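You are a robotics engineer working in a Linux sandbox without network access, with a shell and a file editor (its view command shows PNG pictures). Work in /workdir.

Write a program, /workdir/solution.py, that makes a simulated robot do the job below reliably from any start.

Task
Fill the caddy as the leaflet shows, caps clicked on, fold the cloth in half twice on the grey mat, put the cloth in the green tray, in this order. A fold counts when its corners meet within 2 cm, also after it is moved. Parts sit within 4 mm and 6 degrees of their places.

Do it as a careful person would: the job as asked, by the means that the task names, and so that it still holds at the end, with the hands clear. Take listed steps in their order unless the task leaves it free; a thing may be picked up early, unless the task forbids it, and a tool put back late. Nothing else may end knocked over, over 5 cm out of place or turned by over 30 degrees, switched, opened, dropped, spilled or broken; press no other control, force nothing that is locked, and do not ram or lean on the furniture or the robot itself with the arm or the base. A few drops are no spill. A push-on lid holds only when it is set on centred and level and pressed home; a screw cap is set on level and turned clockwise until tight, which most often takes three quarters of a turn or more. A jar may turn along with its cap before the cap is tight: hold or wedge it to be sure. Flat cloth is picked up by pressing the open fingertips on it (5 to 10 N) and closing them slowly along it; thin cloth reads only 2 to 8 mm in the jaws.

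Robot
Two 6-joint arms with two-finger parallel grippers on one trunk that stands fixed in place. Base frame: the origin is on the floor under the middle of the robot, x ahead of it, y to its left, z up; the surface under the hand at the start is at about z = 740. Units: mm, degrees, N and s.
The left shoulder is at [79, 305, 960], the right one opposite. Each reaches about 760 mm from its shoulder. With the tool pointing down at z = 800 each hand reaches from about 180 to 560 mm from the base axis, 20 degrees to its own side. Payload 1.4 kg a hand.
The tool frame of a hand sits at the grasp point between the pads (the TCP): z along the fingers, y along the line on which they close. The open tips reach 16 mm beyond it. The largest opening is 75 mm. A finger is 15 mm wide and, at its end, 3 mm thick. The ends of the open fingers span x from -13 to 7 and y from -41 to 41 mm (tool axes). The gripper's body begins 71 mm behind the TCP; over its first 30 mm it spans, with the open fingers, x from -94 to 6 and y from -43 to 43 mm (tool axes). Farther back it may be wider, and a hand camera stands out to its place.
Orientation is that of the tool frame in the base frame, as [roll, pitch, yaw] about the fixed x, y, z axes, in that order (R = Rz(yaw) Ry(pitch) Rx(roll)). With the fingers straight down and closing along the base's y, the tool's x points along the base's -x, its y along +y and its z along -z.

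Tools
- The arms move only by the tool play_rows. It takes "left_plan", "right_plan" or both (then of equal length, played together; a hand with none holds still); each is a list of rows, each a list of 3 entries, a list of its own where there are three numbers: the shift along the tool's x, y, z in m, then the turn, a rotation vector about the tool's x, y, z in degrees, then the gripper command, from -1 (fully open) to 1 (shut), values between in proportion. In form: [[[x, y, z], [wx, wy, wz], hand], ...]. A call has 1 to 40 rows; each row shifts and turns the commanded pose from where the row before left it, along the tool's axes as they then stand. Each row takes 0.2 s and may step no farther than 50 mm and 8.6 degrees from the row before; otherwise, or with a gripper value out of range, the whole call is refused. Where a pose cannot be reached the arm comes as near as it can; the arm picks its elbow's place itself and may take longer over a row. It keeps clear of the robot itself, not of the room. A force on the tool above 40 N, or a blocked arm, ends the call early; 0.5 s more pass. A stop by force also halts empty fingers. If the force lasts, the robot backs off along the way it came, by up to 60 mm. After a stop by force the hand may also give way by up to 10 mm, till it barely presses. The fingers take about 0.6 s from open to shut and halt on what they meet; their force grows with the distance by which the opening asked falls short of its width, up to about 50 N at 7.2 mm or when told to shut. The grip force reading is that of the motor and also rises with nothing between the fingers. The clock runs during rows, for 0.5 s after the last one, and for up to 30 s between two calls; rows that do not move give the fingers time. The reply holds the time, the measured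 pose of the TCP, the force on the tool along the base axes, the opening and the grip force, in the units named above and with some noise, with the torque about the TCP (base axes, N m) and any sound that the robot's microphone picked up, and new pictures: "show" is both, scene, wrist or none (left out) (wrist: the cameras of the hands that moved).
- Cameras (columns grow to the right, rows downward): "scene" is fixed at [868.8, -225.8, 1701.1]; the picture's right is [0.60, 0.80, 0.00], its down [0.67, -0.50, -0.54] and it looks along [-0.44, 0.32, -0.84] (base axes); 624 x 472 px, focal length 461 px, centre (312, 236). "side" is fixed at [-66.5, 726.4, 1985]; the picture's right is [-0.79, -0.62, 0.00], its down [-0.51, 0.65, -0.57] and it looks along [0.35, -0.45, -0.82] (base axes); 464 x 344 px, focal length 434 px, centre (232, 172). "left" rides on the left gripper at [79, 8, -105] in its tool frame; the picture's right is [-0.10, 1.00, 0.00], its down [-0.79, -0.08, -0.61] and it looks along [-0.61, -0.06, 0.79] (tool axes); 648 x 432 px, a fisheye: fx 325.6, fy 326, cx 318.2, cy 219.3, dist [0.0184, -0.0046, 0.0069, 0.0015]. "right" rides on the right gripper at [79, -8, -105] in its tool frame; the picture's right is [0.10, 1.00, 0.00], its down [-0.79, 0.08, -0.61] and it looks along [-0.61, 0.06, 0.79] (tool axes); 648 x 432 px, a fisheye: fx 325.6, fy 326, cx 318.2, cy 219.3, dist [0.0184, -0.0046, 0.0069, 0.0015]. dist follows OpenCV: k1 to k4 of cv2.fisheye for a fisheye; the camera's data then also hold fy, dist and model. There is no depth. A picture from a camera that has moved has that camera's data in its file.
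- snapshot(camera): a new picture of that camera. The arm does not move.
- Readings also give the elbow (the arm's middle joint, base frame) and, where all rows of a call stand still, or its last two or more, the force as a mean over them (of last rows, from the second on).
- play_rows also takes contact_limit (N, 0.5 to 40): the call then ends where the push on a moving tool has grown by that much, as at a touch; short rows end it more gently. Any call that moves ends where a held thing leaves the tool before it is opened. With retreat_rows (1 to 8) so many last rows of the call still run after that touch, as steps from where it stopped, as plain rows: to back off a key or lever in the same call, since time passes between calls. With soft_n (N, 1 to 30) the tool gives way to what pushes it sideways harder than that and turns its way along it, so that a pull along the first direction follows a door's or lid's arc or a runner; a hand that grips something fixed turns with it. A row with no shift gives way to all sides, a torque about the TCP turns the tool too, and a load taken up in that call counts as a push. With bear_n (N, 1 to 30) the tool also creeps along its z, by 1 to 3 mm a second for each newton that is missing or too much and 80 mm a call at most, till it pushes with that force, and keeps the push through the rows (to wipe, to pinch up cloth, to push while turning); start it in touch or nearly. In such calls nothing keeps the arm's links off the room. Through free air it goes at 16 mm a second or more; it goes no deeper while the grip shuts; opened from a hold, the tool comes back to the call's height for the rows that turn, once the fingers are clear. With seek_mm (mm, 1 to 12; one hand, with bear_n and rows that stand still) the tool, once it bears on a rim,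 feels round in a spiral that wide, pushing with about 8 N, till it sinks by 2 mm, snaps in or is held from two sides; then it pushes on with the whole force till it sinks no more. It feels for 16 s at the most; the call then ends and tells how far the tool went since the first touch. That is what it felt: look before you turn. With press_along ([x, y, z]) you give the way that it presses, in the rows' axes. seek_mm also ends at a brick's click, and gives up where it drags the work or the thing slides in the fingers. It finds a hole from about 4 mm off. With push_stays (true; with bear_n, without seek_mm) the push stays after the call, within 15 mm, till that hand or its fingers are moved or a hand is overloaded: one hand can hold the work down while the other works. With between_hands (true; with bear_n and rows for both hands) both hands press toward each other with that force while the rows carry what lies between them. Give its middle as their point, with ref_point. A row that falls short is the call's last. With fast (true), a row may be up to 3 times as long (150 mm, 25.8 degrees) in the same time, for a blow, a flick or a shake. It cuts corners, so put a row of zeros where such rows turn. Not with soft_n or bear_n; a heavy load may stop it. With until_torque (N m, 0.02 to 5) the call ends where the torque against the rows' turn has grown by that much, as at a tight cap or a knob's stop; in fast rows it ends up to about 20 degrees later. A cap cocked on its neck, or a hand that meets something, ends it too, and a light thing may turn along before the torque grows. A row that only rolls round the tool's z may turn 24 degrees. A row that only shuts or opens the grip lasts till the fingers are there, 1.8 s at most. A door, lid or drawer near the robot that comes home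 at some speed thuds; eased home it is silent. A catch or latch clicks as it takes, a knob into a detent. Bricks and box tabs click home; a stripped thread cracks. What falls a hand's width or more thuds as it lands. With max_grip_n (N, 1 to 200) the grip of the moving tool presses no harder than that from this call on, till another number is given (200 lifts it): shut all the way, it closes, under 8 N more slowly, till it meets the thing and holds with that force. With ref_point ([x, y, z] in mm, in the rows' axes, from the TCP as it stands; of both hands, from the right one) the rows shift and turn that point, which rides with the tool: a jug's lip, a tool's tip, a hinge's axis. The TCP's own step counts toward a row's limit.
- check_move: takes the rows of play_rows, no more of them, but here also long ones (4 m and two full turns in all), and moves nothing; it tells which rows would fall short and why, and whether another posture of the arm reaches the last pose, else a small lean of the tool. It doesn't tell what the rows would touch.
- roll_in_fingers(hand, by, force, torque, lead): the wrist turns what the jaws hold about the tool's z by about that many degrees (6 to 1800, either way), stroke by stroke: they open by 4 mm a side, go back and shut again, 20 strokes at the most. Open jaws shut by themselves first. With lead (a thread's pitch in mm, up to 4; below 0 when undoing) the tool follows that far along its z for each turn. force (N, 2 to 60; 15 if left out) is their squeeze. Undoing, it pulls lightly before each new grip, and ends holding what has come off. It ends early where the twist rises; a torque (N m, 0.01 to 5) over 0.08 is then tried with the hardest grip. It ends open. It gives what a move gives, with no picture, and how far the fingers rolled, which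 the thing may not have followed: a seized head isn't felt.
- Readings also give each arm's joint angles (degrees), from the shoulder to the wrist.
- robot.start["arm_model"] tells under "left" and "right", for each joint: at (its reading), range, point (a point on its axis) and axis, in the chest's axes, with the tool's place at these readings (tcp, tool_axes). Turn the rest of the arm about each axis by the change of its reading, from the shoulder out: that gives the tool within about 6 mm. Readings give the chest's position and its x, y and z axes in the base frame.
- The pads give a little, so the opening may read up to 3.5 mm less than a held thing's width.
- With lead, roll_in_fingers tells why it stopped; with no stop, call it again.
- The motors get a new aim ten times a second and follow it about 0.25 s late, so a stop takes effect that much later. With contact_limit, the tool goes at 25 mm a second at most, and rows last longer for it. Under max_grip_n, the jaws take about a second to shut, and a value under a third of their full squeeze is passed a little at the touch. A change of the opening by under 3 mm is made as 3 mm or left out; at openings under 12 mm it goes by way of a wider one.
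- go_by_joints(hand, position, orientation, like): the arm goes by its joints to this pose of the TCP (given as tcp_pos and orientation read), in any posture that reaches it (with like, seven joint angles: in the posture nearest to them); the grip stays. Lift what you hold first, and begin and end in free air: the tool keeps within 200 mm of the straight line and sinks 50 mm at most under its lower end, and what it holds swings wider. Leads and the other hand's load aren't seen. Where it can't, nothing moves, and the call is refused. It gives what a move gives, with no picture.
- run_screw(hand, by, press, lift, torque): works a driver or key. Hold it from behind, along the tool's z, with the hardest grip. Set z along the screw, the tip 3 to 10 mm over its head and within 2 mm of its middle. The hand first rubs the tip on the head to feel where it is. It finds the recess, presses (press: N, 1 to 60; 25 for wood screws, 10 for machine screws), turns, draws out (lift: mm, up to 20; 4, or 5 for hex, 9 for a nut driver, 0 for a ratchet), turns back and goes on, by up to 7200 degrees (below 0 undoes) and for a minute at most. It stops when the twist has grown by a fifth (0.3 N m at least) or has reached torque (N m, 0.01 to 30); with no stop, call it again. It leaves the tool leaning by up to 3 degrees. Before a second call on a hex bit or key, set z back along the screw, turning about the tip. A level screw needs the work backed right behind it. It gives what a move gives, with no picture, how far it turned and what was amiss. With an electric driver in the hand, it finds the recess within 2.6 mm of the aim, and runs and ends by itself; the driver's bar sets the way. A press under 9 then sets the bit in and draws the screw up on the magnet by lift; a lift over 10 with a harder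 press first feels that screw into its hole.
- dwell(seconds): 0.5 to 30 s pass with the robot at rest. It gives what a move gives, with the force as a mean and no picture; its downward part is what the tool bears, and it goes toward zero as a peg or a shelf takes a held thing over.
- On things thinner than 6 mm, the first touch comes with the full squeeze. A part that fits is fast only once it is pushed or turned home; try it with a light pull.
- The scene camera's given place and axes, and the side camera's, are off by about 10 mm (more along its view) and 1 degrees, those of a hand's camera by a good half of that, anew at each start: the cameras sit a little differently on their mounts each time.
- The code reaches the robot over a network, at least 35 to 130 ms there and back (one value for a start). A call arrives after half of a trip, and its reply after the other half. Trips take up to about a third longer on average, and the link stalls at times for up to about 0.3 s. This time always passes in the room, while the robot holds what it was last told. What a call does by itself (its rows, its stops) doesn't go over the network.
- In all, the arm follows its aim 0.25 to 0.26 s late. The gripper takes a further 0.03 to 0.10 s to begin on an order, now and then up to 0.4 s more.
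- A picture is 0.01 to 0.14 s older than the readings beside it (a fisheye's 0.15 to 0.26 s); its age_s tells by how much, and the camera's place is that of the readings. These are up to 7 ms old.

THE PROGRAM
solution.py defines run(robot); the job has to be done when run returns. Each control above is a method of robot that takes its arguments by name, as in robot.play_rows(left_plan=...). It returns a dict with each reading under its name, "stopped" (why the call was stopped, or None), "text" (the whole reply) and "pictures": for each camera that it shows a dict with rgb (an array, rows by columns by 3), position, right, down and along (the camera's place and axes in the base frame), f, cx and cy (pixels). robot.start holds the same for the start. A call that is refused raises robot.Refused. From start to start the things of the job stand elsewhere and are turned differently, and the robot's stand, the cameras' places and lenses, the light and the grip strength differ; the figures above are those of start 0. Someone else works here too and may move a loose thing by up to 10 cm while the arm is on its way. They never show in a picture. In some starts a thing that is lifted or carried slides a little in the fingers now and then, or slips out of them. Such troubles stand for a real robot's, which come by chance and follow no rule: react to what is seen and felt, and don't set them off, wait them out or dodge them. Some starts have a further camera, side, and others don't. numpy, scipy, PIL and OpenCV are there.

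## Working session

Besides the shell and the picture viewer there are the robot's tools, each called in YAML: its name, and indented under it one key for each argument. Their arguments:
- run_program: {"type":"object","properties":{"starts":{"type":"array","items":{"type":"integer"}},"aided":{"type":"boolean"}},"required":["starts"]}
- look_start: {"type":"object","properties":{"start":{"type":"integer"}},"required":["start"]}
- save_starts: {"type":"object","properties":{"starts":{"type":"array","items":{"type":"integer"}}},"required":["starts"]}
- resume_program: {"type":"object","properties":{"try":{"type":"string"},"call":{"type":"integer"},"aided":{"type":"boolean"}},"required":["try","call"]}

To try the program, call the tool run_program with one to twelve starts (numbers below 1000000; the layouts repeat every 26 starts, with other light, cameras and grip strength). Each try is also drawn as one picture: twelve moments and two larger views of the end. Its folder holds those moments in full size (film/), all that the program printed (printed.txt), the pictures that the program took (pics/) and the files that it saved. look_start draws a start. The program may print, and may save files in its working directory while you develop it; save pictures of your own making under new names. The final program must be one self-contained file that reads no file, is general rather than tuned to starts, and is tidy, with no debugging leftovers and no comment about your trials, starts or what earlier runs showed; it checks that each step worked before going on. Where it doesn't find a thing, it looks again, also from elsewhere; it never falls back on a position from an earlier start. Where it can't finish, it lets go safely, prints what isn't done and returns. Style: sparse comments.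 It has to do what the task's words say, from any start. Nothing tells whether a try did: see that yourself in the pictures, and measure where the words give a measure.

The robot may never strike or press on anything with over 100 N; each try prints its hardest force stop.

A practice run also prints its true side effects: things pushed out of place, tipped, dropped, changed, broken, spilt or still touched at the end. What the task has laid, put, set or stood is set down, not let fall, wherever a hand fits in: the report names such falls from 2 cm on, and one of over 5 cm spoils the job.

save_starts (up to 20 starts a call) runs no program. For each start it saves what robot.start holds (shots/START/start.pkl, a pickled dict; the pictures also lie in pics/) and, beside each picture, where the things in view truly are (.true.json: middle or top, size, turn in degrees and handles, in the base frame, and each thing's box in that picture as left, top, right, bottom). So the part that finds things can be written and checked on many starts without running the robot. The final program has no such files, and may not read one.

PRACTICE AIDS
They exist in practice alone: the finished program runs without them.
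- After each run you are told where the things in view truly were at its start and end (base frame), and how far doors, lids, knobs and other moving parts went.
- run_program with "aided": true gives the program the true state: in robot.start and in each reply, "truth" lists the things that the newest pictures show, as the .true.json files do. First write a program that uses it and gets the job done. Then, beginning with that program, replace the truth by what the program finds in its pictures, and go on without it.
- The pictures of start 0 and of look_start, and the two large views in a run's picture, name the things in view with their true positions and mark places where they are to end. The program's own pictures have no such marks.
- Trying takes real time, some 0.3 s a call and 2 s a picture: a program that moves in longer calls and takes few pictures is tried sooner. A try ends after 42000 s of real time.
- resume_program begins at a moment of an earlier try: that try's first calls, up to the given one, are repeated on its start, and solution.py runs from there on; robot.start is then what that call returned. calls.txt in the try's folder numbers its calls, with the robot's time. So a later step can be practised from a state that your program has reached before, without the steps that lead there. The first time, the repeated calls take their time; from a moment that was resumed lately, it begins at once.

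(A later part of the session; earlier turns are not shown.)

```bash
cd /workdir && grep -an "black" runs/189_start150/out.txt | cut -c1-190 | head -40; ls runs/189_start150 | tr '\n' ' '
```

```text
71:black marker 0 174
72:    refit black marker 0.86 moved [-0.8 -0.1 -0.2] err [-0.5  0.4  0.1] tilt 90
74:    refit black marker 0.89 moved [-0.1 -0.5 -0. ] err [-0.7 -0.1  0.1] tilt 90
88:black marker 1 202
90:    seated? [-0.   0.3  0.5] tilt 1.5 black marker 0.93 moved [0.  0.3 0.5] err [-1.3  0.6 -0.3] tilt 0
91:checkpoint 204 black-marker
171:black cap 0 319
172:    refit black cap 1.00 moved [-0.2  0.4  0.1] err [0.1 0.6 0.9] tilt 90
175:    refit black cap 1.00 moved [0.  0.1 0.3] err [0.2 0.7 1.1] tilt 90
179:    refit black marker 0.78 moved [-0.1  0.3 -0.3] err [-1.4  0.7 -1.2] tilt 0
181:    refit black marker 0.91 moved [ 1.5 -0.6  0.6] err [ 0.1  0.  -0.5] tilt 0
184:    refit black marker 0.95 moved [ 0.   0.8 -0.6] err [ 0.1  0.8 -1.2] tilt 0
192:black cap 1 349
193:checkpoint 349 black-cap
c_082_end.jpg c_087_pre.jpg c_094_base.jpg c_096_put.jpg c_100_put.jpg c_106_seated.jpg c_111_check.jpg c_116_pre.jpg c_124_base.jpg c_126_put.jpg c_131_put.jpg c_137_seated.jpg c_142_check.jpg c_147_pre.jpg c_155_base.jpg c_157_put.jpg c_162_put.jpg c_169_seated.jpg c_174_check.jpg c_179_pre.jpg c_189_base.jpg c_191_put.jpg c_193_put.jpg c_199_seated.jpg c_204_check.jpg c_206_end.jpg c_208_end.jpg c_211_pre.jpg c_219_base.jpg c_221_put.jpg c_225_seated.jpg c_234_end.jpg c_237_pre.jpg c_253_end.jpg c_256_end.jpg c_259_pre.jpg c_267_base.jpg c_269_put.jpg c_271_put.jpg c_278_seated.jpg c_288_end.jpg c_291_pre.jpg c_299_base.jpg c_301_put.jpg c_304_put.jpg c_311_seated.jpg c_321_end.jpg c_324_pre.jpg c_331_base.jpg c_333_put.jpg c_335_put.jpg c_341_seated.jpg c_354_pre.jpg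 c_362_base.jpg c_364_put.jpg c_367_put.jpg c_373_seated.jpg c_378_check.jpg c_383_pre.jpg c_394_base.jpg c_396_put.jpg c_402_put.jpg c_406_put.jpg c_416_seated.jpg c_421_check.jpg c_423_check.jpg calls.txt ck_111_green-marker_258.9.pkl ck_142_red-marker_317.8.pkl ck_174_blue-marker_371.5.pkl ck_204_black-marker_422.1.pkl ck_232_green-cap_478.2.pkl ck_286_red-cap_587.9.pkl ck_319_blue-cap_643.6.pkl ck_349_black-cap_692.8.pkl ck_378_eraser_737.8.pkl ck_421_bottle_808.4.pkl ck_423_eraser_811.1.pkl ck_425_fill_815.0.pkl ck_515_fold-once_996.9.pkl ck_599_fold-again_1137.9.pkl ck_633_stow_1225.2.pkl ck_78_survey_162.7.pkl film.png log.pkl out.txt printed.txt s_078_survey.png s_425_fill.png s_515_fold_once.png s_599_fold_again.png s_633_stow.png solution.py states.pkl text.txt v_452_drawn63,0.jpg v_465_end-left.jpg v_475_end-right.jpg v_483_far-left.jpg v_484_far-right.jpg v_486_far-left.jpg v_487_far-right.jpg v_489_far-left.jpg v_490_far-right.jpg v_509_above.jpg v_513_above.jpg v_518_end-left.jpg v_526_raised.jpg v_537_up-left.jpg v_542_above.jpg v_555_above.jpg v_569_above.jpg v_585_above.jpg v_597_above.jpg v_604_stack.jpg v_619_lifted.jpg v_629_aslant.jpg 
```

```bash
cd /workdir && sed -n 186,300p runs/189_start150/out.txt | cut -c1-150 | grep -av "miss\|hold\|dip\|lowered" | head -70; cat dev/dbg.py | head -60
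```

```text
   press 6 [460.8 352.9 840.9] [-0.6 -2.7  5.9] 0
   press 9 [464.9 352.2 837. ] [0.7 2.2 4.8] 0
   press 12 [470.1 350.9 830.6] [-3.6 -2.7 11.5] 0
   press 15 [471.4 350.3 829.7] [ 0.2  0.9 14. ] 1
black cap 1 349
checkpoint 349 black-cap
eraser 0 349
    refit eraser 1.00 moved [-1.9 -1.4  0. ] err [-1.7 -1.4  1.5] tilt 0
   take left tilt 6 q5 0 q6 4 cost 15 True
    refit eraser 0.95 moved [ 2.2  1.6 -0.4] err [0.5 0.2 1.1] tilt 0
   put cost 11 left tilt 13 q5 -3 q6 76
    refit caddy 0.81 moved [ 3.5  0.6 -0.1] err [ 0.1 -0.4 -1.1] tilt 0
   unmoved? 0.62 / 0.69 [-0.5 -0.1  1.3]
    refit caddy 0.69 moved [-0.   0.   0.1] err [ 0.1 -0.4 -0.9] tilt 0
   unmoved? 0.59 / 0.61 [-0.6  0.   1.2]
    refit caddy 0.61 moved [-0.1 -0.1  0.4] err [-0.  -0.5 -0.6] tilt 0
   wall [ 0.  -0.  -1.4]
eraser 1 376
    refit caddy 0.95 moved [-0.6  0.2  0.2] err [-0.6 -0.3 -0.4] tilt 0
    seated? [-1.3 -0.3  2.4] tilt 0.2 eraser 1.00 moved [-1.3 -0.3  2.4] err [-0.9 -1.3  0.3] tilt 0
checkpoint 378 eraser
bottle 0 378
    refit bottle 0.71 moved [-2.3 -0.7 -0.1] err [-1.6 -0.4  0.9] tilt 0
   take left tilt 48 q5 45 q6 -68 cost 7 True
    refit bottle 0.82 moved [ 1.5  1.9 -0.2] err [-0.   1.5  0.7] tilt 0
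   put cost 4 left tilt 48 q5 -2 q6 -1
   unmoved? 0.55 / 0.50 [ 1.3 -9.2  0.8]
    refit caddy 0.55 moved [0.5 0.  0.2] err [-0.1 -0.3 -0.2] tilt 0
   slid 0.75 -> 0.86 [-1.1  0.8  5.1] [0.  5.4 0.1]
    refit caddy 0.86 moved [-0.7  1.   1.1] err [-0.9  0.7  0.9] tilt 0
   slid 0.80 -> 0.87 [ 1.1 -0.  -1.6] [-0.  -2.1 -0. ]
    refit caddy 0.75 moved [ 0.1 -0.4  0.4] err [-0.7  0.3  1.3] tilt 0
    refit caddy 0.79 moved [-0.5  0.1 -0.4] err [-1.2  0.4  0.9] tilt 0
bottle 1 419
    refit caddy 0.85 moved [-0.2  0.2 -0.8] err [-1.4  0.6  0.1] tilt 0
    seated? [-0.   2.1  1.3] tilt 0.4 bottle 0.84 moved [0.  2.1 1.3] err [ 0.4  1.4 -0.6] tilt 0
checkpoint 421 bottle
eraser 0 421
    refit caddy 0.87 moved [-0.3 -0.1 -0.1] err [-1.6  0.6  0. ] tilt 0
    seated? [-0.2  1.1  2.2] tilt 1.6 eraser 1.00 moved [ 1.1  1.5 -0.3] err [-0.9  1.   0.8] tilt 0
checkpoint 423 eraser
checkpoint 425 fill
   site [15. 22.] 0 left
drawn63,0    452 c3   95, 153,  1| -249, -17,  0| -304, -51,  0| 308 278 top 30 0.0 74.9 
end left     465 c3   95, 153,  1| -249, -17,  0| -304, -51,  0| 308 278 top 30 35.1 74.9 err -0.8,-1.8
     pin [31. -3.]
     pinch left tilt 3 z 0.0 1.4 -> 1.5 inner slid 3.1 opening 2.3
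end right    475 c3   95, 153,  1| -228, -41,  4| -304, -51,  0| 285 278 top 30 1.6 37.8 err -1.6,0.1
     pin [32. -2.]
     pinch right tilt 5 z -0.2 0.8 -> 0.5 inner slid 6.5 opening 2.0
   insets [ 22. -23.] [27. 28.] span 272
far left     483 c3   55, 155,  1| -129,  -3,237|  -94,  39,235| 265 306 top 247 1.6 2.0 err 1.0,2.7
far right    484 c3   55, 155,  1| -129,  -3,237|  -94,  39,235| 265 306 top 247 1.6 2.0 err 1.0,-2.2
  at [ 56. 158.] [  41. -153.]
far left     486 c3   24, 175,  1| -190,  -2,167| -138,  40,164| 264 307 top 176 1.6 2.0 err 1.5,1.2
far right    487 c3   24, 175,  1| -190,  -2,167| -138,  40,164| 264 307 top 176 1.6 2.0 err 2.2,-1.6
  at [ 25. 176.] [  -7. -132.]
far left     489 c3   21, 176,  1|  -86, -12, 65|  -87,  26, 61| 270 307 top 73 1.6 2.0 err 3.2,-0.9
far right    490 c3   21, 176,  1|  -86, -12, 65|  -87,  26, 61| 270 307 top 73 1.6 2.0 err 1.4,-0.4
  at [ 24. 175.] [  -7. -130.]
laid6        494 c3   21, 176,  1|  -27, -17,  9|  -29,  20,  6| 271 307 top 19 1.6 2.0 
@c0 laid f-31,7 t-32,10
@c1 laid f-33,7 t-34,7
@c0 open f-29,6 t-9,9
@c1 open f-31,6 t-21,14
@c0 iron f-17,2 t-9,1
@c1 iron f-9,2 t-6,1
@c0 iron f-10,2 t-9,1
@c1 iron f-1,1 t-7,2
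@c0 up f-11,42 t-10,11 v0
TRUE_NAME = {'caddy': 'marker caddy', 'eraser': 'board eraser', 'bottle': 'board spray bottle'}
TRUE_MID = {id(CADDY): 23, id(ERASER): 15.5, id(BOTTLE): 58, id(MARKER): 64, id(CAP): 20, id(TRAY): 4}
def _true(self, thing):
    T = self.robot.truth; t = T.get(TRUE_NAME.get(thing.name, thing.name.replace(' cap', ' marker cap'))); m = T.get('grey mat')
    if t is None or m is None: return None
    return (self.mat * flat(m['top'][0], m['top'][1], MAT).inv()).carry(np.array([t.get('centre') or t['top']], float))[0], t
def _note(self, tag, thing, pose, score=0):
    t = _true(self, thing); c = (pose * Pose(TRUE_MID[id(thing.shape)] * UP)).p
    log('   ', tag, thing.name, '%.2f' % score, 'moved', c - (thing.pose * Pose(TRUE_MID[id(thing.shape)] * UP)).p, *(('err', c - t[0], 'tilt', t[1].get('tilt')) if t else ()))
def _crop(self, view, spot, tag):
    cv2.imwrite('c_%03d_%s.jpg' % (self.robot.n, tag), view.rgb[..., ::-1])
def _desc(self, st):
    q = st.arm.joints(st.tool); return '%s tilt %.0f q5 %.0f q6 %.0f' % (st.arm.side, np.degrees(np.arccos(-st.tool.R[2, 2])), q[4], q[5])
def _shot(self, tag, cam='scene'):
    r = self.robot.snapshot(camera=cam); cv2.imwrite('s_%03d_%s.png' % (self.robot.n, tag), r['pictures'][cam]['rgb'][..., ::-1])
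Motion.note, Motion.crop, Motion.desc, Motion.shot, Motion.true = _note, _crop, _desc, _shot, _true
Motion.mark = lambda self, tag: checkpoint(self, tag.replace(' ', '-'))
_look, _states = Motion.look, []
def _logged_look(self, arm):
    v = _look(self, arm)
    if not _states: _states.append(open('states.pkl', 'wb'))
    pickle.dump((self.robot.n, arm.side, [(a.q, a.opening, a.held and a.held.name, a.hold and (a.hold.p, a.hold.R)) for a in self.arms],
                 {t.name: (t.pose.p, t.pose.R, t.base and t.base.name) for t in self.things if t.pose}, self.robot.truth.get('cloth')), _states[0]); _states[0].flush()
    return v
Motion.look = _logged_look
Lens.level = 170.
```

View /workdir/runs/189_start150/film.png

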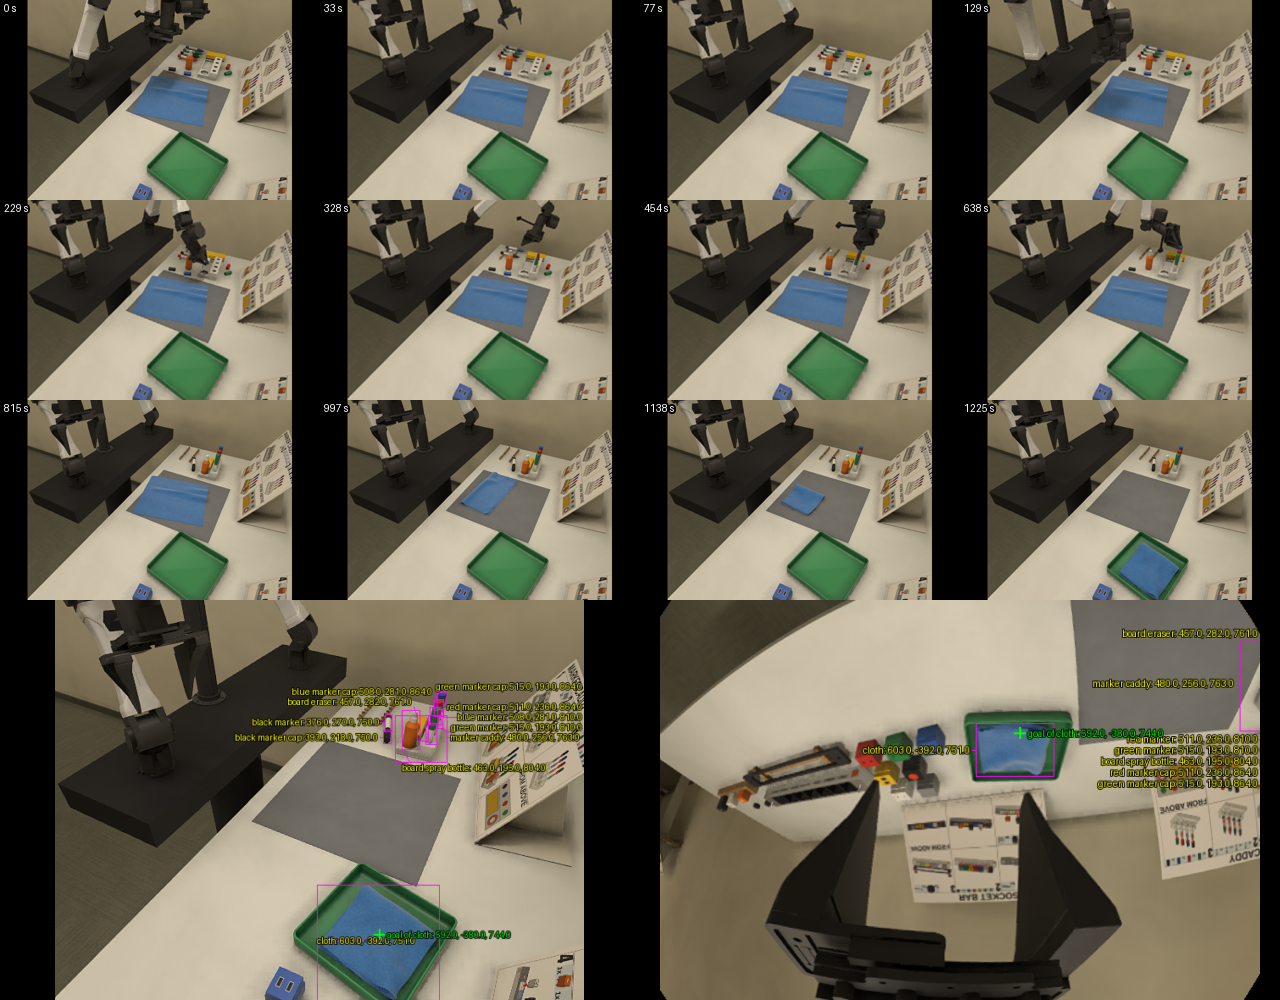

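```bash
cd /workdir; sed -n 171,193p runs/189_start150/out.txt | cut -c1-150; grep -n "class Rec" -A32 dev/*.py | cut -c1-200 | head -50; sed -n 340,356p runs/189_start150/calls.txt | cut -c1-150
```

```text
black cap 0 319
    refit black cap 1.00 moved [-0.2  0.4  0.1] err [0.1 0.6 0.9] tilt 90
   cap end 0.17 ring 0.18 side 0.22
   take left tilt 12 q5 11 q6 -50 cost 24 True
    refit black cap 1.00 moved [0.  0.1 0.3] err [0.2 0.7 1.1] tilt 90
   gripped 19.5 of 20.0 miss [-0.2  0.7 -0.4]
   put cost 10 left tilt 84 q5 -83 q6 -81
   hold 1.00 [-0.1  0.4  0.1] [-0.   0.2 -0.1] 19.1
    refit black marker 0.78 moved [-0.1  0.3 -0.3] err [-1.4  0.7 -1.2] tilt 0
   hold -1.00 [-0.  0.  0.] [0. 0. 0.] 19.1
    refit black marker 0.91 moved [ 1.5 -0.6  0.6] err [ 0.1  0.  -0.5] tilt 0
   miss [ 0.3 -2.7 -5.6] skew 0.4
   hold -1.00 [-0.  0.  0.] [0. 0. 0.] 19.1
    refit black marker 0.95 moved [ 0.   0.8 -0.6] err [ 0.1  0.8 -1.2] tilt 0
   miss [ 0.2  1.2 -0.9] skew 0.6
   dip [ 0.6  0.1 17.8] 10.2
   lowered [ 0.8  0.7 -1.2]
   press 6 [460.8 352.9 840.9] [-0.6 -2.7  5.9] 0
   press 9 [464.9 352.2 837. ] [0.7 2.2 4.8] 0
   press 12 [470.1 350.9 830.6] [-3.6 -2.7 11.5] 0
   press 15 [471.4 350.3 829.7] [ 0.2  0.9 14. ] 1
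black cap 1 349
checkpoint 349 black-cap
dev/rec.py:3:class Rec:
dev/rec.py-4-    def __init__(self, robot, n0=0):
dev/rec.py-5-        self._r = robot; self.n = n0; self.start = robot.start; self.Refused = robot.Refused
dev/rec.py-6-        self._f = open('log.pkl', 'wb'); self._t = open('text.txt', 'w'); self.truth = {}; self.last = robot.start
dev/rec.py-7-        self._save('start', {}, robot.start)
dev/rec.py-8-    def _save(self, name, kw, r):
dev/rec.py-9-        r2 = dict(r)
dev/rec.py-10-        r2['pictures'] = {k: {**{a: b for a, b in v.items() if a != 'rgb'}, 'png': cv2.imencode('.png', v['rgb'])[1]} for k, v in r.get('pictures', {}).items()} if name == 'start' else l
dev/rec.py-11-        pickle.dump((self.n, name, kw, r2), self._f); self._f.flush()
dev/rec.py-12-        for t in r.get('truth') or []:
dev/rec.py-13-            o = self.truth.get(t['name']); self.truth[t['name']] = t; c = lambda t: np.array(t.get('centre') or t.get('top') or [0, 0, 0], float)
dev/rec.py-14-            if o and norm(c(t) - c(o)) > 7 and abs(c(t)[2] - c(o)[2]) < 2 and t['name'] != 'cloth' and c(t)[2] < 812: log('   JUMP', self.n, t['name'], c(o), c(t))
dev/rec.py-15-        extra = [l for l in r.get('text', '').split('\n') if l and not l.startswith(('left_', 'right_', 'chest', 'clock', 'left joints', 'right joints'))]
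dev/rec.py-16-        print(self.n, name, {k: (len(v) if k.endswith('plan') else v) for k, v in kw.items()}, r.get('clock'), r.get('stopped'), extra, file=self._t, flush=True)
dev/rec.py-17-    def __getattr__(self, name):
dev/rec.py-18-        f = getattr(self._r, name)
dev/rec.py-19-        def g(**kw):
dev/rec.py-20-            self.n += 1
dev/rec.py-21-            r = f(**kw); self._save(name, kw, r)
dev/rec.py-22-            if 'clock' in r and name != 'check_move': self.last = r
dev/rec.py-23-            return r
dev/rec.py-24-        return g
dev/rec.py-25-_out = []
dev/rec.py-26-def log(*a):
dev/rec.py-27-    if not _out: _out.append(open('out.txt', 'w'))
dev/rec.py-28-    print(*a, file=_out[0], flush=True)
dev/rec.py-29-Solid.pad = 0.
dev/rec.py-30-def _png(b): return cv2.imdecode(b, 1)
dev/rec.py-31-def _blank(c): return c.__new__(c)
dev/rec.py-32-class _P(pickle.Pickler):
dev/rec.py-33-    def __init__(s, f):
dev/rec.py-34-        super().__init__(f); s.names = {id(v): k for k, v in globals().items() if isinstance(v, (type, Shape)) and k[0] != '_' or k in ('_png', '_blank')}
dev/rec.py-35-    def persistent_id(s, o):
340 681.8 s play_rows
341 682.5 s play_rows
342 683.8 s play_rows
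343 685.0 s play_rows
344 686.3 s play_rows
345 687.6 s play_rows
346 688.8 s play_rows
347 690.0 s play_rows
348 691.2 s play_rows
349 692.8 s play_rows
350 696.9 s play_rows
351 698.0 s play_rows
352 700.3 s play_rows
353 705.3 s play_rows
354 706.1 s play_rows
355 707.1 s play_rows
356 708.3 s play_rows
```

```bash
cd /workdir && cat > t172.py <<'EOF'
import pickle,sys,numpy as np
d,a,b=sys.argv[1],int(sys.argv[2]),int(sys.argv[3]); names=sys.argv[4:]
f=open(f'runs/{d}/log.pkl','rb')
while True:
    try: n,name,kw,r=pickle.load(f)
    except EOFError: break
    if a<=n<=b and 'left_tcp_pos' in r:
        side='right' if 'right_plan' in kw and 'left_plan' not in kw else 'left'
        T={t['name']:t for t in r.get('truth') or []}
        print(n,len(kw.get(side+'_plan',[])),side[0],np.round(r[side+'_tcp_pos']),np.round(r[side+'_orientation']),'F',np.round(r[side+'_ft_force']),'w',r[side+'_grip_width'],r[side+'_grasp_force'],*[(T[k].get('centre'),T[k].get('tilt')) for k in names if k in T and kw.get('show')],[l for l in r['text'].splitlines() if l.startswith('heard')])
EOF
python3 t172.py 189_start150 339 364 "black marker"; ./cv.sh 3 '189_start150/c_3[3456][145]_*'
```

```text
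339 3 l [515. 334. 893.] [123. -79.  -9.] F [ 2.  3. -2.] w 19.1 26.1 []
340 4 l [516. 334. 872.] [131. -80. -16.] F [ 2.  5. -2.] w 19.1 26.0 []
341 1 l [516. 333. 872.] [130. -80. -16.] F [1. 0. 1.] w 19.1 26.2 ([502.0, 324.0, 810.0], 0) []
342 1 l [517. 333. 873.] [130. -80. -15.] F [-0. -0.  1.] w 19.1 57.2 []
343 3 l [516. 336. 872.] [124. -81. -10.] F [-1. -3.  6.] w 19.1 56.6 []
344 3 l [516. 338. 870.] [113. -81.   3.] F [1. 2. 5.] w 19.1 57.7 []
345 3 l [515. 340. 869.] [ 96. -80.  20.] F [-4. -3. 12.] w 19.1 56.7 []
346 3 l [516. 340. 869.] [ 95. -80.  21.] F [ 0.  1. 14.] w 19.1 57.5 ['heard: snap']
347 3 l [517. 344. 877.] [ 96. -79.  20.] F [-7. -3.  7.] w 19.1 57.2 []
348 3 l [517. 343. 872.] [100. -80.  16.] F [-1. -1.  2.] w 26.1 0.1 []
349 5 l [516. 341. 922.] [100. -79.  16.] F [ 0.  0. -1.] w 26.1 0.0 []
350 17 l [474. 448. 813.] [178. -28. -79.] F [1. 0. 0.] w 26.1 0.2 []
351 1 l [474. 449. 814.] [178. -28. -79.] F [-2. -1.  0.] w 74.9 0.0 ([485.0, 342.0, 850.0], 0) []
352 1 l [474. 449. 814.] [178. -28. -79.] F [ 0. -0.  1.] w 57.7 0.1 []
353 22 l [467. 398. 816.] [ 180.    0. -170.] F [ 3.  1. -0.] w 57.7 0.0 []
354 1 l [467. 398. 816.] [ 180.    0. -170.] F [3. 1. 0.] w 57.7 0.0 ([485.0, 342.0, 850.0], 0) []
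355 2 l [468. 402. 797.] [ 180.    0. -170.] F [-5. -1.  1.] w 57.7 0.0 []
356 3 l [470. 402. 775.] [ 180.    0. -170.] F [ 0. -0.  1.] w 57.7 0.0 []
357 1 l [470. 402. 775.] [ 180.    0. -170.] F [0. 0. 1.] w 57.7 0.0 []
358 1 l [471. 402. 774.] [ 180.    0. -170.] F [-1. -0.  1.] w 57.7 0.0 []
359 1 l [470. 402. 773.] [ 180.    0. -170.] F [-0.  0.  1.] w 44.5 22.4 []
360 4 l [468. 401. 808.] [-180.    0. -170.] F [ 8.  1. -2.] w 44.5 22.4 []
361 27 l [422. 287. 856.] [174.   9. 107.] F [-6.  1. -1.] w 44.5 22.3 []
362 1 l [422. 288. 856.] [174.   9. 107.] F [-1.  1. -1.] w 44.5 23.3 ([376.0, 270.0, 750.0], 90) []
363 5 l [454. 283. 797.] [174.   4.  95.] F [-4.  1.  0.] w 44.5 23.3 []
364 1 l [454. 283. 797.] [174.   4.  95.] F [-1.  1.  0.] w 44.5 22.8 ([376.0, 270.0, 750.0], 90) []
```

View /workdir/tmp/a.png

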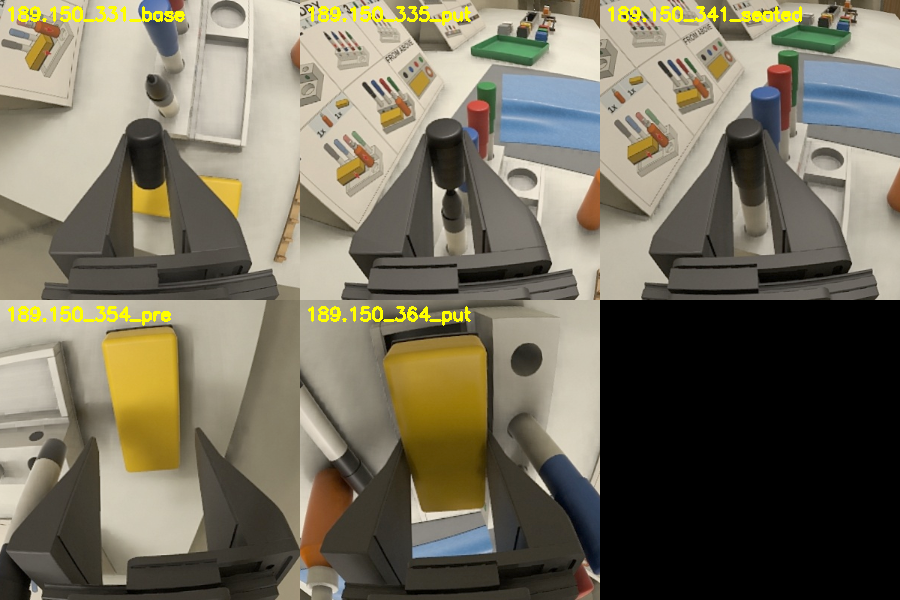

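```bash
cd /workdir && cat > t173.py <<'EOF'
import pickle,sys,numpy as np
f=open('runs/189_start150/log.pkl','rb')
while True:
    try: n,name,kw,r=pickle.load(f)
    except EOFError: break
    if 335<=n<=362 and kw.get('show'):
        T={t['name']:t for t in r.get('truth') or []}
        print(n,[(k[:3]+k[-3:],T[k].get('centre'),T[k].get('turn',T[k].get('yaw')),T[k].get('tilt')) for k in ('black marker','black marker cap','marker caddy') if k in T])
print(T.get('marker caddy'))
EOF
python3 t173.py; grep -a "^34[5-9]\|^35[01]" runs/189_start150/text.txt | cut -c1-260; grep -a JUMP runs/1[6-8]*/out.txt | grep -av "tray\|caddy" | awk '{print}' | cut -c1-130 | tail -25
```

```text
335 [('blaker', [502.0, 323.0, 810.0], -61.0, 0), ('blacap', [501.0, 323.0, 900.0], 129.0, 1), ('marddy', [478.0, 255.0, 763.0], -85.0, 0)]
341 [('blaker', [502.0, 324.0, 810.0], -61.0, 0), ('blacap', [503.0, 324.0, 865.0], 129.0, 1), ('marddy', [478.0, 255.0, 763.0], -85.0, 0)]
351 [('blaker', [485.0, 342.0, 850.0], -63.0, 0), ('blacap', [485.0, 342.0, 904.0], 128.0, 0), ('marddy', [480.0, 256.0, 763.0], -86.0, 0)]
354 [('blaker', [485.0, 342.0, 850.0], -63.0, 0), ('blacap', [485.0, 342.0, 904.0], 128.0, 0), ('marddy', [480.0, 256.0, 763.0], -86.0, 0)]
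362 [('blaker', [376.0, 270.0, 750.0], 17.0, 90), ('blacap', [393.0, 218.0, 750.0], -163.0, 90), ('marddy', [480.0, 256.0, 763.0], -86.0, 0)]
{'name': 'marker caddy', 'centre': [480.0, 256.0, 763.0], 'size': [180.0, 100.0, 46.0], 'yaw': -86.0, 'tilt': 0, 'foot_top_z': [740.0, 786.0]}
345 play_rows {'left_plan': 3} 687.6 None []
346 play_rows {'left_plan': 3} 688.8 None ['heard: snap']
347 play_rows {'left_plan': 3} 690.0 None []
348 play_rows {'left_plan': 3} 691.2 None []
349 play_rows {'left_plan': 5} 692.8 None []
350 play_rows {'left_plan': 17} 696.9 None []
351 play_rows {'left_plan': 1, 'show': 'wrist'} 698.0 None []
runs/180_start32/out.txt:   JUMP 94 green marker cap [333. 305. 750.] [309. 331. 750.]
runs/180_start32/out.txt:   JUMP 95 board spray bottle [351. 254. 759.] [358. 271. 759.]
runs/180_start32/out.txt:   JUMP 95 blue marker cap [385. 292. 750.] [386. 307. 750.]
runs/180_start32/out.txt:   JUMP 138 board spray bottle [560. 378. 804.] [554. 372. 805.]
runs/181_start90/out.txt:   JUMP 93 blue marker cap [429. 307. 750.] [423. 301. 750.]
runs/181_start91/out.txt:   JUMP 81 board eraser [590. 506. 755.] [596. 512. 756.]
runs/181_start91/out.txt:   JUMP 82 board eraser [596. 512. 756.] [642. 551. 755.]
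runs/181_start92/out.txt:   JUMP 109 green marker cap [428. 218. 750.] [433. 155. 750.]
runs/181_start94/out.txt:   JUMP 428 board spray bottle [371. 149. 798.] [384. 117. 798.]
runs/181_start95/out.txt:   JUMP 105 board eraser [605. 419. 755.] [688. 396. 755.]
runs/181_start99/out.txt:   JUMP 418 board spray bottle [278. 280. 759.] [237. 212. 758.]
runs/182_start121/out.txt:   JUMP 460 board eraser [605. 419. 755.] [658. 391. 755.]
runs/182_start121/out.txt:   JUMP 461 board eraser [658. 391. 755.] [679. 380. 755.]
runs/182_start125/out.txt:   JUMP 371 board eraser [616. 297. 778.] [623. 301. 778.]
runs/182_start127/out.txt:   JUMP 88 red marker cap [688. 108. 750.] [694. 118. 750.]
runs/182_start127/out.txt:   JUMP 337 board eraser [633. 368. 755.] [630. 375. 756.]
runs/182_start128/out.txt:   JUMP 396 board spray bottle [463. 169. 811.] [462. 155. 810.]
runs/184_start1016/out.txt:   JUMP 214 green marker cap [286.  60. 751.] [293.  -1. 752.]
runs/185_start1001/out.txt:   JUMP 36 board spray bottle [516. 300. 809.] [522. 288. 809.]
runs/186_start1025/out.txt:   JUMP 29 board spray bottle [527. 226. 810.] [520. 239. 810.]
runs/187_start1034/out.txt:   JUMP 244 board spray bottle [337. -33. 762.] [361. -92. 762.]
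runs/187_start1034/out.txt:   JUMP 245 board spray bottle [361. -92. 762.] [ 363. -105.  762.]
runs/187_start1034/out.txt:   JUMP 327 board spray bottle [ 365. -110.  762.] [ 358. -103.  763.]
runs/189_start147/out.txt:   JUMP 441 board spray bottle [513. 168. 811.] [519. 180. 810.]
runs/189_start148/out.txt:   JUMP 223 green marker cap [552. 404. 750.] [560. 404. 750.]
```

```bash
cd /workdir && for s in 144 149; do echo == $s; ./lg.sh 189_start$s '^FOLD_AGAIN' 30 170 | grep -av "refit\|JUMP"; done; ls runs/189_start144 runs/189_start149 | grep "^v_[56]" | tr '\n' ' '
```

```text
== 144
== 149
v_505_above.jpg v_524_stack.jpg v_537_lifted.jpg v_547_aslant.jpg v_550_above.jpg v_565_above.jpg v_502_above.jpg v_508_end-left.jpg v_515_raised.jpg v_525_up-left.jpg v_530_above.jpg v_544_above.jpg v_558_above.jpg v_571_above.jpg v_584_above.jpg v_604_stack.jpg v_621_aslant.jpg v_624_above.jpg v_636_above.jpg 
```

```bash
cd /workdir && cat lg.sh; for s in 144 149; do echo == $s; sed -n '/^FOLD_ONCE/,$p' runs/189_start$s/out.txt | grep -av "refit\|JUMP\|^@" | sed 's/  */ /g' | cut -c1-135; done
```

```text
#!/bin/bash
# lg.sh RUN_startS 'from-regex' nlines
grep -a -m1 -A$3 -E "$2" runs/$1/out.txt | sed -E 's/ +/ /g; s/\[ /[/g; s/ \]/]/g; s/ tilt None//; s/\.([] ])/\1/g' | cut -c1-${4:-110} | tr '\n' ';'; echo
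== 144
FOLD_ONCE 465 c3 -13, 165, 1| -7, -6, 2| -9, 2, 2| 298 306 top 13 74.9 74.5 
checkpoint 465 fold-once
end left 468 c3 -13, 165, 1| -7, -6, 2| -9, 2, 2| 298 306 top 13 41.8 74.5 err 1.7,1.1
 pin [25. 2.] [35. 1.]
 pinch left tilt 10 z -0.2 2.7 -> 1.4 inner slid -0.7 opening 2.7
scooped 473 c3 -33, 141, 9| 0, 0, 3| -2, 13, 2| 271 284 top 14 2.7 74.5 
raised 475 c3 -49, 126, 65| 0, 0, 3| -2, 13, 2| 267 279 top 68 2.7 74.5 
 blue 0.00 21
 inset -26 25 excess 0
laid30 479 c3 -35,-112, 15| -37, 32, 18| 0, 12, 2| -38, 29, 14| SPREAD 52 xy 49 top 31 2.7 74.5 
above 491 c3 -11,-130, 13| -4, -5, 0| 1, 12, 1| -14, 11, 12| SPREAD 22 xy 19 top 30 41.4 74.5 
 c23 [2. 1.] outmost [ 7. -4.] top [-18. -1.] [-18. -1.]
above 505 c3 2,-136, 11| 6, -10, 0| 6, 8, 0| -1, 5, 10| SPREAD 19 xy 18 top 31 41.4 75.0 
 c23 [2. 1.] outmost [15. -5.] top [-3. 3.] [-4. 3.]
FOLD_AGAIN 507 c3 2,-136, 11| 6, -10, 0| 6, 8, 0| -1, 5, 10| SPREAD 19 xy 18 top 31 41.4 75.0 
checkpoint 507 fold-again
 tray tilt 9 [2. 1.] -2 -> -6 (-7)
stack 524 c3 2,-136, 11| 6, -10, 0| 6, 8, 0| -1, 5, 10| SPREAD 19 xy 18 top 31 41.4 69.5 err 2.7,-1.8 0.6,0.2
 pin [35. 18.] [21. 6.]
 pinch right tilt 26 z -0.3 -1.0 -> -1.0 inner slid -26.4 opening 3.4
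gripped 533 c3 -1,-133, 22| 8, -8, 1| 2, 0, 0| -4, 3, 21| SPREAD 26 xy 16 top 35 41.4 3.4 
lifted 537 c3 -21,-117, 89| 6, -7, 5| 1, 0, 1| -9, 7, 19| SPREAD 25 xy 21 top 90 74.5 3.4 
 blue 0.00 21
 drape skew -6 tilt 39
down 539 c3 213,-375, 24| 185,-197, -4| 178,-189, -7| 170,-182, 12| SPREAD 270 xy 270 top 52 74.5 3.2 
freed 541 c3 220,-375, 19| 175,-202, -8| 168,-183, -9| 178,-183, 7| SPREAD 267 xy 267 top 54 74.5 28.1 
aslant 547 c3 220,-375, 19| 175,-202, -8| 168,-183, -9| 178,-183, 7| SPREAD 267 xy 267 top 54 74.5 75.0 
 height 11 lag 20 -15 [10. 1. 2. 17.]
above 550 c3 220,-375, 19| 175,-202, -8| 168,-183, -9| 178,-183, 7| SPREAD 267 xy 267 top 54 74.5 75.0 
 c23 [259. -19.] outmost [267. -25.] top [253. -12.] [254. -10.]
above 565 c3 221,-379, 13| 174,-204, -9| 163,-194, -6| 178,-186, 1| SPREAD 269 xy 269 top 54 74.5 75.0 
 c23 [259. -19.] outmost [270. -25.] top [256. -15.] [258. -13.]
 tray tilt 12 [-28. 4.] -6 -> -2 (-2)
 tray tilt 9 [-26. 4.] -2 -> -2 (-2)
 tray tilt 9 [-27. 4.] -2 -> -2 (-2)
STOW 600 c3 335,-374, 8| 193,-190, -9| 171,-184,-10| 194,-170, -5| SPREAD 270 xy 270 top 58 74.5 74.9 
checkpoint 600 stow
== 149
FOLD_ONCE 505 c3 -17, 175, 1| -8, -12, 9| -13, -1, 10| 297 307 top 39 74.8 74.4 
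checkpoint 505 fold-once
end left 508 c3 -17, 175, 1| -8, -12, 9| -13, -1, 10| 297 307 top 39 42.0 74.4 err 1.7,-0.1
 pin [23. -1.] [36. 2.]
 pinch left tilt 10 z -0.3 2.8 -> 1.9 inner slid 0.7 opening 2.8
scooped 513 c3 -40, 152, 10| 2, -2, 0| -14, -1, 10| 283 284 top 38 2.8 74.4 
raised 515 c3 -55, 138, 65| 1, -2, 0| -14, -1, 10| 274 278 top 65 2.8 74.4 
 blue 0.00 21
 inset -26 26 excess 0
laid15 519 c3 -62,-103, 16| -24, 32, 15| -11, 0, 11| -29, 29, 15| SPREAD 44 xy 41 top 51 2.8 74.4 
above 530 c3 -56,-113, 10| -16, 16, 3| -11, 0, 10| -23, 19, 9| SPREAD 31 xy 30 top 49 41.6 74.4 
 c23 [1. 0.] outmost [ 5. -2.] top [-28. -6.] [-29. -5.]
above 544 c3 -45,-118, 10| -10, 13, 3| -7, -2, 10| -12, 14, 9| SPREAD 21 xy 18 top 49 41.6 75.2 
 c23 [1. 0.] outmost [ 6. -4.] top [-18. -0.] [-18. 0.]
above 558 c3 -39,-122, 9| -5, 9, 3| -3, -5, 10| -6, 10, 8| SPREAD 16 xy 15 top 54 41.6 75.2 
 c23 [1. 0.] outmost [ 8. -6.] top [-11. 2.] [-11. 2.]
above 571 c3 -38,-122, 10| -5, 8, 3| -3, -5, 10| -5, 10, 9| SPREAD 15 xy 15 top 54 41.6 74.8 
 c23 [1. 0.] outmost [ 8. -6.] top [-9. 3.] [-11. 3.]
above 584 c3 -38,-123, 9| -4, 7, 3| -3, -5, 10| -5, 9, 8| SPREAD 14 xy 14 top 54 41.6 74.8 
 c23 [1. 0.] outmost [ 8. -6.] top [-9. 2.] [-10. 2.]
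FOLD_AGAIN 586 c3 -38,-123, 9| -4, 7, 3| -3, -5, 10| -5, 9, 8| SPREAD 14 xy 14 top 54 41.6 74.8 
checkpoint 586 fold-again
 tray tilt 0 [ 5. -2.] 8 -> -8 (-8)
stack 604 c3 -38,-123, 9| -4, 7, 3| -3, -5, 10| -5, 9, 8| SPREAD 14 xy 14 top 54 74.4 70.0 err -0.2,0.7 0.7,-9.8
 pin [33. 4.] [41. 13.]
 pinch right tilt 27 z 0.3 -0.7 -> -0.8 inner slid -28.6 opening 2.8
gripped 611 c3 -42,-113, 22| -10, 11, 19| 1, -1, 2| -9, 12, 21| SPREAD 26 xy 16 top 53 74.4 2.0 
 drape skew -8 tilt 39
down 613 c3 177,-374, 24| -14, 14, 15| 0, -1, 2| -14, 15, 16| SPREAD 26 xy 21 top 52 74.4 2.0 
freed 615 c3 177,-379, 21| -10, 6, 7| -1, -9, -5| -11, 11, 10| SPREAD 27 xy 23 top 51 74.4 28.0 
aslant 621 c3 177,-379, 21| -10, 6, 7| -1, -9, -5| -11, 11, 10| SPREAD 27 xy 23 top 51 74.4 74.8 
 height 10 lag 23 -22 [ 9. 4. 16. 19.]
above 624 c3 177,-379, 21| -10, 6, 7| -1, -9, -5| -11, 11, 10| SPREAD 27 xy 23 top 51 74.4 74.8 
 c23 [-1. 2.] outmost [ 7. -6.] top [-15. -0.] [-16. 1.]
above 636 c3 185,-379, 16| -8, 10, 6| -0, -9, -2| -2, 12, 6| SPREAD 23 xy 21 top 55 74.4 74.8 
 c23 [-1. 4.] outmost [ 6. -6.] top [-9. 5.] [-10. 7.]
 tray tilt 0 [-13. -9.] -8 -> 6 (8)
STUCK the cloth does not lie in the tray stow
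```

```bash
cd /workdir && cat cv.sh; ./cv.sh 4 '189_start144/v_5[0-9][0-9]*' '189_start149/v_6*' 
```

```text
#!/bin/bash
# cv.sh cols globs... : montage of scene crops (round the cloth) and wrist pictures
python3 - "$@" <<'PY'
import glob,cv2,sys,numpy as np
from mont import mont
F=[f for g in sys.argv[2:] for f in sorted(glob.glob('runs/'+g),key=lambda f:(f.split('/')[1],f.split('/')[-1][2:]))];ims=[]
for f in F:
    im=cv2.imread(f)
    if '/s_' in f:
        b,g,r=np.moveaxis(im.astype(float),-1,0);n,_,st,c=cv2.connectedComponentsWithStats(np.uint8((b>1.5*r)&(b>1.1*g)&(b>40)));k=1+st[1:,4].argmax() if n>1 else 0;w=int(max(st[k,2],st[k,3],90)*.7)
        x,y=int(st[k,0]+st[k,2]/2),int(st[k,1]+st[k,3]/2);im=cv2.resize(cv2.copyMakeBorder(im,w,w,w,w,0)[y:y+2*w,x:x+2*w],(300,300),interpolation=cv2.INTER_CUBIC)
    else: im=cv2.resize(im[0:400,124:524],(300,300))
    ims.append(np.uint8(255*(im/255.)**.8))
mont(ims,int(sys.argv[1]),'tmp/a.png',1,[f[5:8]+'.'+f.split('/')[1].split('start')[1]+f.split('/')[-1][1:-4] for f in F])
PY
```

View /workdir/tmp/a.png

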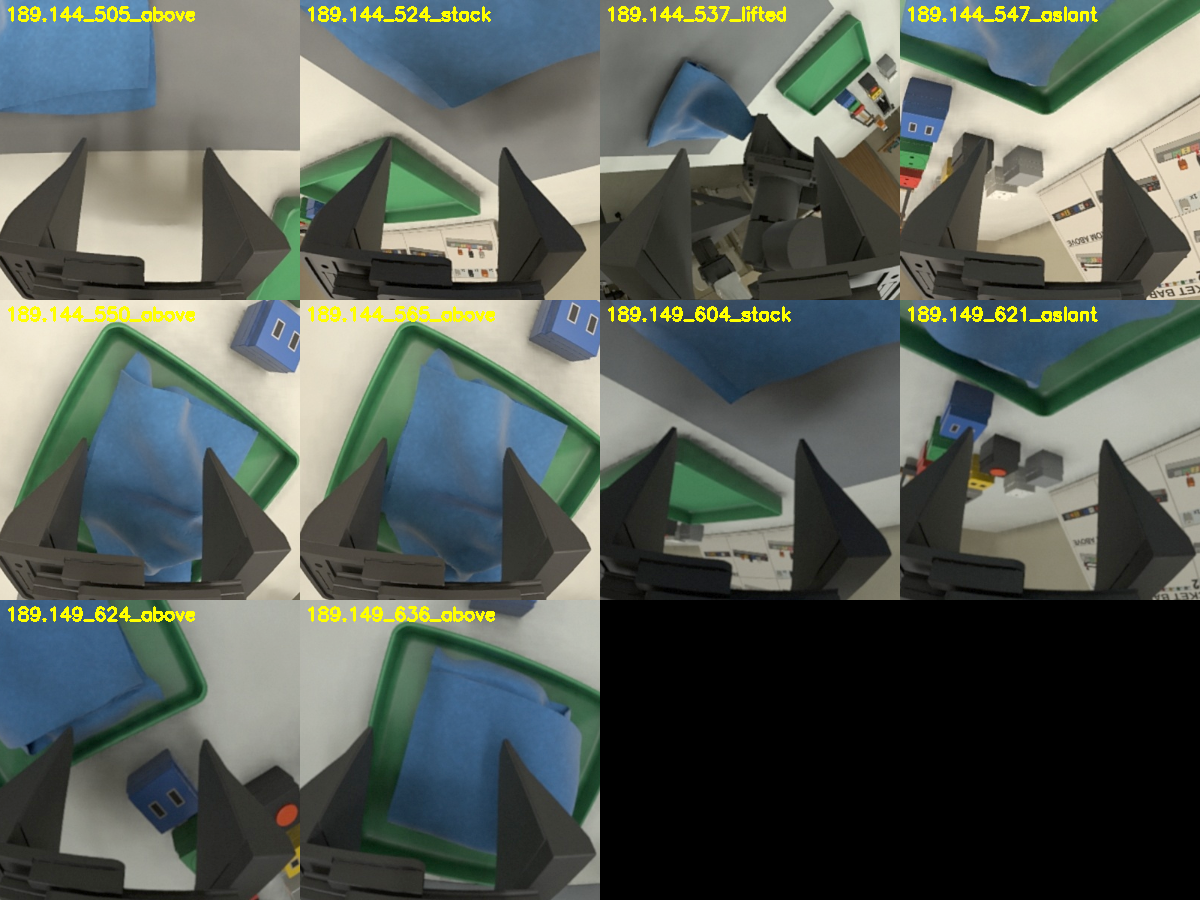

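```bash
cd /workdir && sed -n '/ site /,/^FOLD_ONCE/p' runs/189_start149/out.txt | grep -av "refit\|JUMP\|^@" | sed 's/  */ /g' | cut -c1-125; ./cv.sh 5 '189_start149/[sv]_4[3-9]*' '189_start149/[sv]_50[0-5]*' '189_start149/s_[56][4-9]*'; grep -ah "^FOLD_ONCE" runs/18[0-9]_*/out.txt | sed 's/.*top //' | awk '{print $1}' | sort -n | uniq -c | tr '\n' ';' | sed 's/  */ /g'
```

```text
 site [-15. 22.] 0 left
end left 451 c3 140, 153, 1| -302, -61, 0| -298, -78, 2| 305 288 top 16 35.2 75.2 err -1.0,-0.9
 pin [29. -4.]
 pinch left tilt 3 z -0.8 0.6 -> 0.5 inner slid 3.2 opening 2.0
end right 460 c3 138, 156, 1| -274, -81, 5| -298, -78, 2| 284 291 top 16 2.0 38.0 err -1.1,0.0
 pin [32. 6.]
 pinch right tilt 8 z -2.5 0.9 -> 0.4 inner slid -1.3 opening 1.6
 insets [ 21. -24.] [24. 18.] span 275
far left 471 c3 28, 155, 1| -127, -8,239| -96, 36,235| 265 308 top 246 2.0 1.6 err -1.1,3.7
far right 472 c3 28, 155, 1| -127, -8,239| -96, 36,235| 265 308 top 246 2.0 1.6 err 1.0,-1.2
 at [ 27. 159.] [ 16. -154.]
far left 474 c3 -10, 175, 1| -186, -5,166| -147, 38,165| 264 308 top 176 2.0 1.6 err 1.3,0.6
far right 475 c3 -10, 175, 1| -186, -5,166| -147, 38,165| 264 308 top 176 2.0 1.6 err 1.6,-2.4
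 at [ -9. 176.] [ -31. -134.]
far left 477 c3 -17, 175, 1| -77, -21, 64| -85, 19, 62| 268 307 top 73 2.0 1.6 err 2.6,0.2
far right 478 c3 -17, 175, 1| -77, -21, 64| -85, 19, 62| 268 307 top 73 2.0 1.6 err 1.2,-0.8
 at [-14. 175.] [ -32. -133.]
laid6 484 c3 -17, 175, 1| -22, -23, 9| -26, 13, 5| 272 307 top 40 2.0 1.6 
opened 494 c3 -17, 175, 1| -8, -12, 9| -13, -1, 10| 297 307 top 39 42.0 41.6 
above 498 c3 -17, 175, 1| -8, -12, 9| -13, -1, 10| 297 307 top 39 42.0 74.4 
 c21 [1. 0.] outmost [ 3. -2.] top [ -7. -10.] [ -8. -10.]
above 502 c3 -17, 175, 1| -8, -12, 9| -13, -1, 10| 297 307 top 39 74.8 74.4 
 c30 [ 2. -2.] outmost [ 1. -1.] top [-13. -3.] [-14. -4.]
FOLD_ONCE 505 c3 -17, 175, 1| -8, -12, 9| -13, -1, 10| 297 307 top 39 74.8 74.4 
 1 10; 2 11; 5 12; 10 13; 24 14; 18 15; 7 16; 4 17; 1 18; 1 20; 1 24; 1 28; 1 29; 1 32; 1 35; 3 37; 1 39; 1 40;
```

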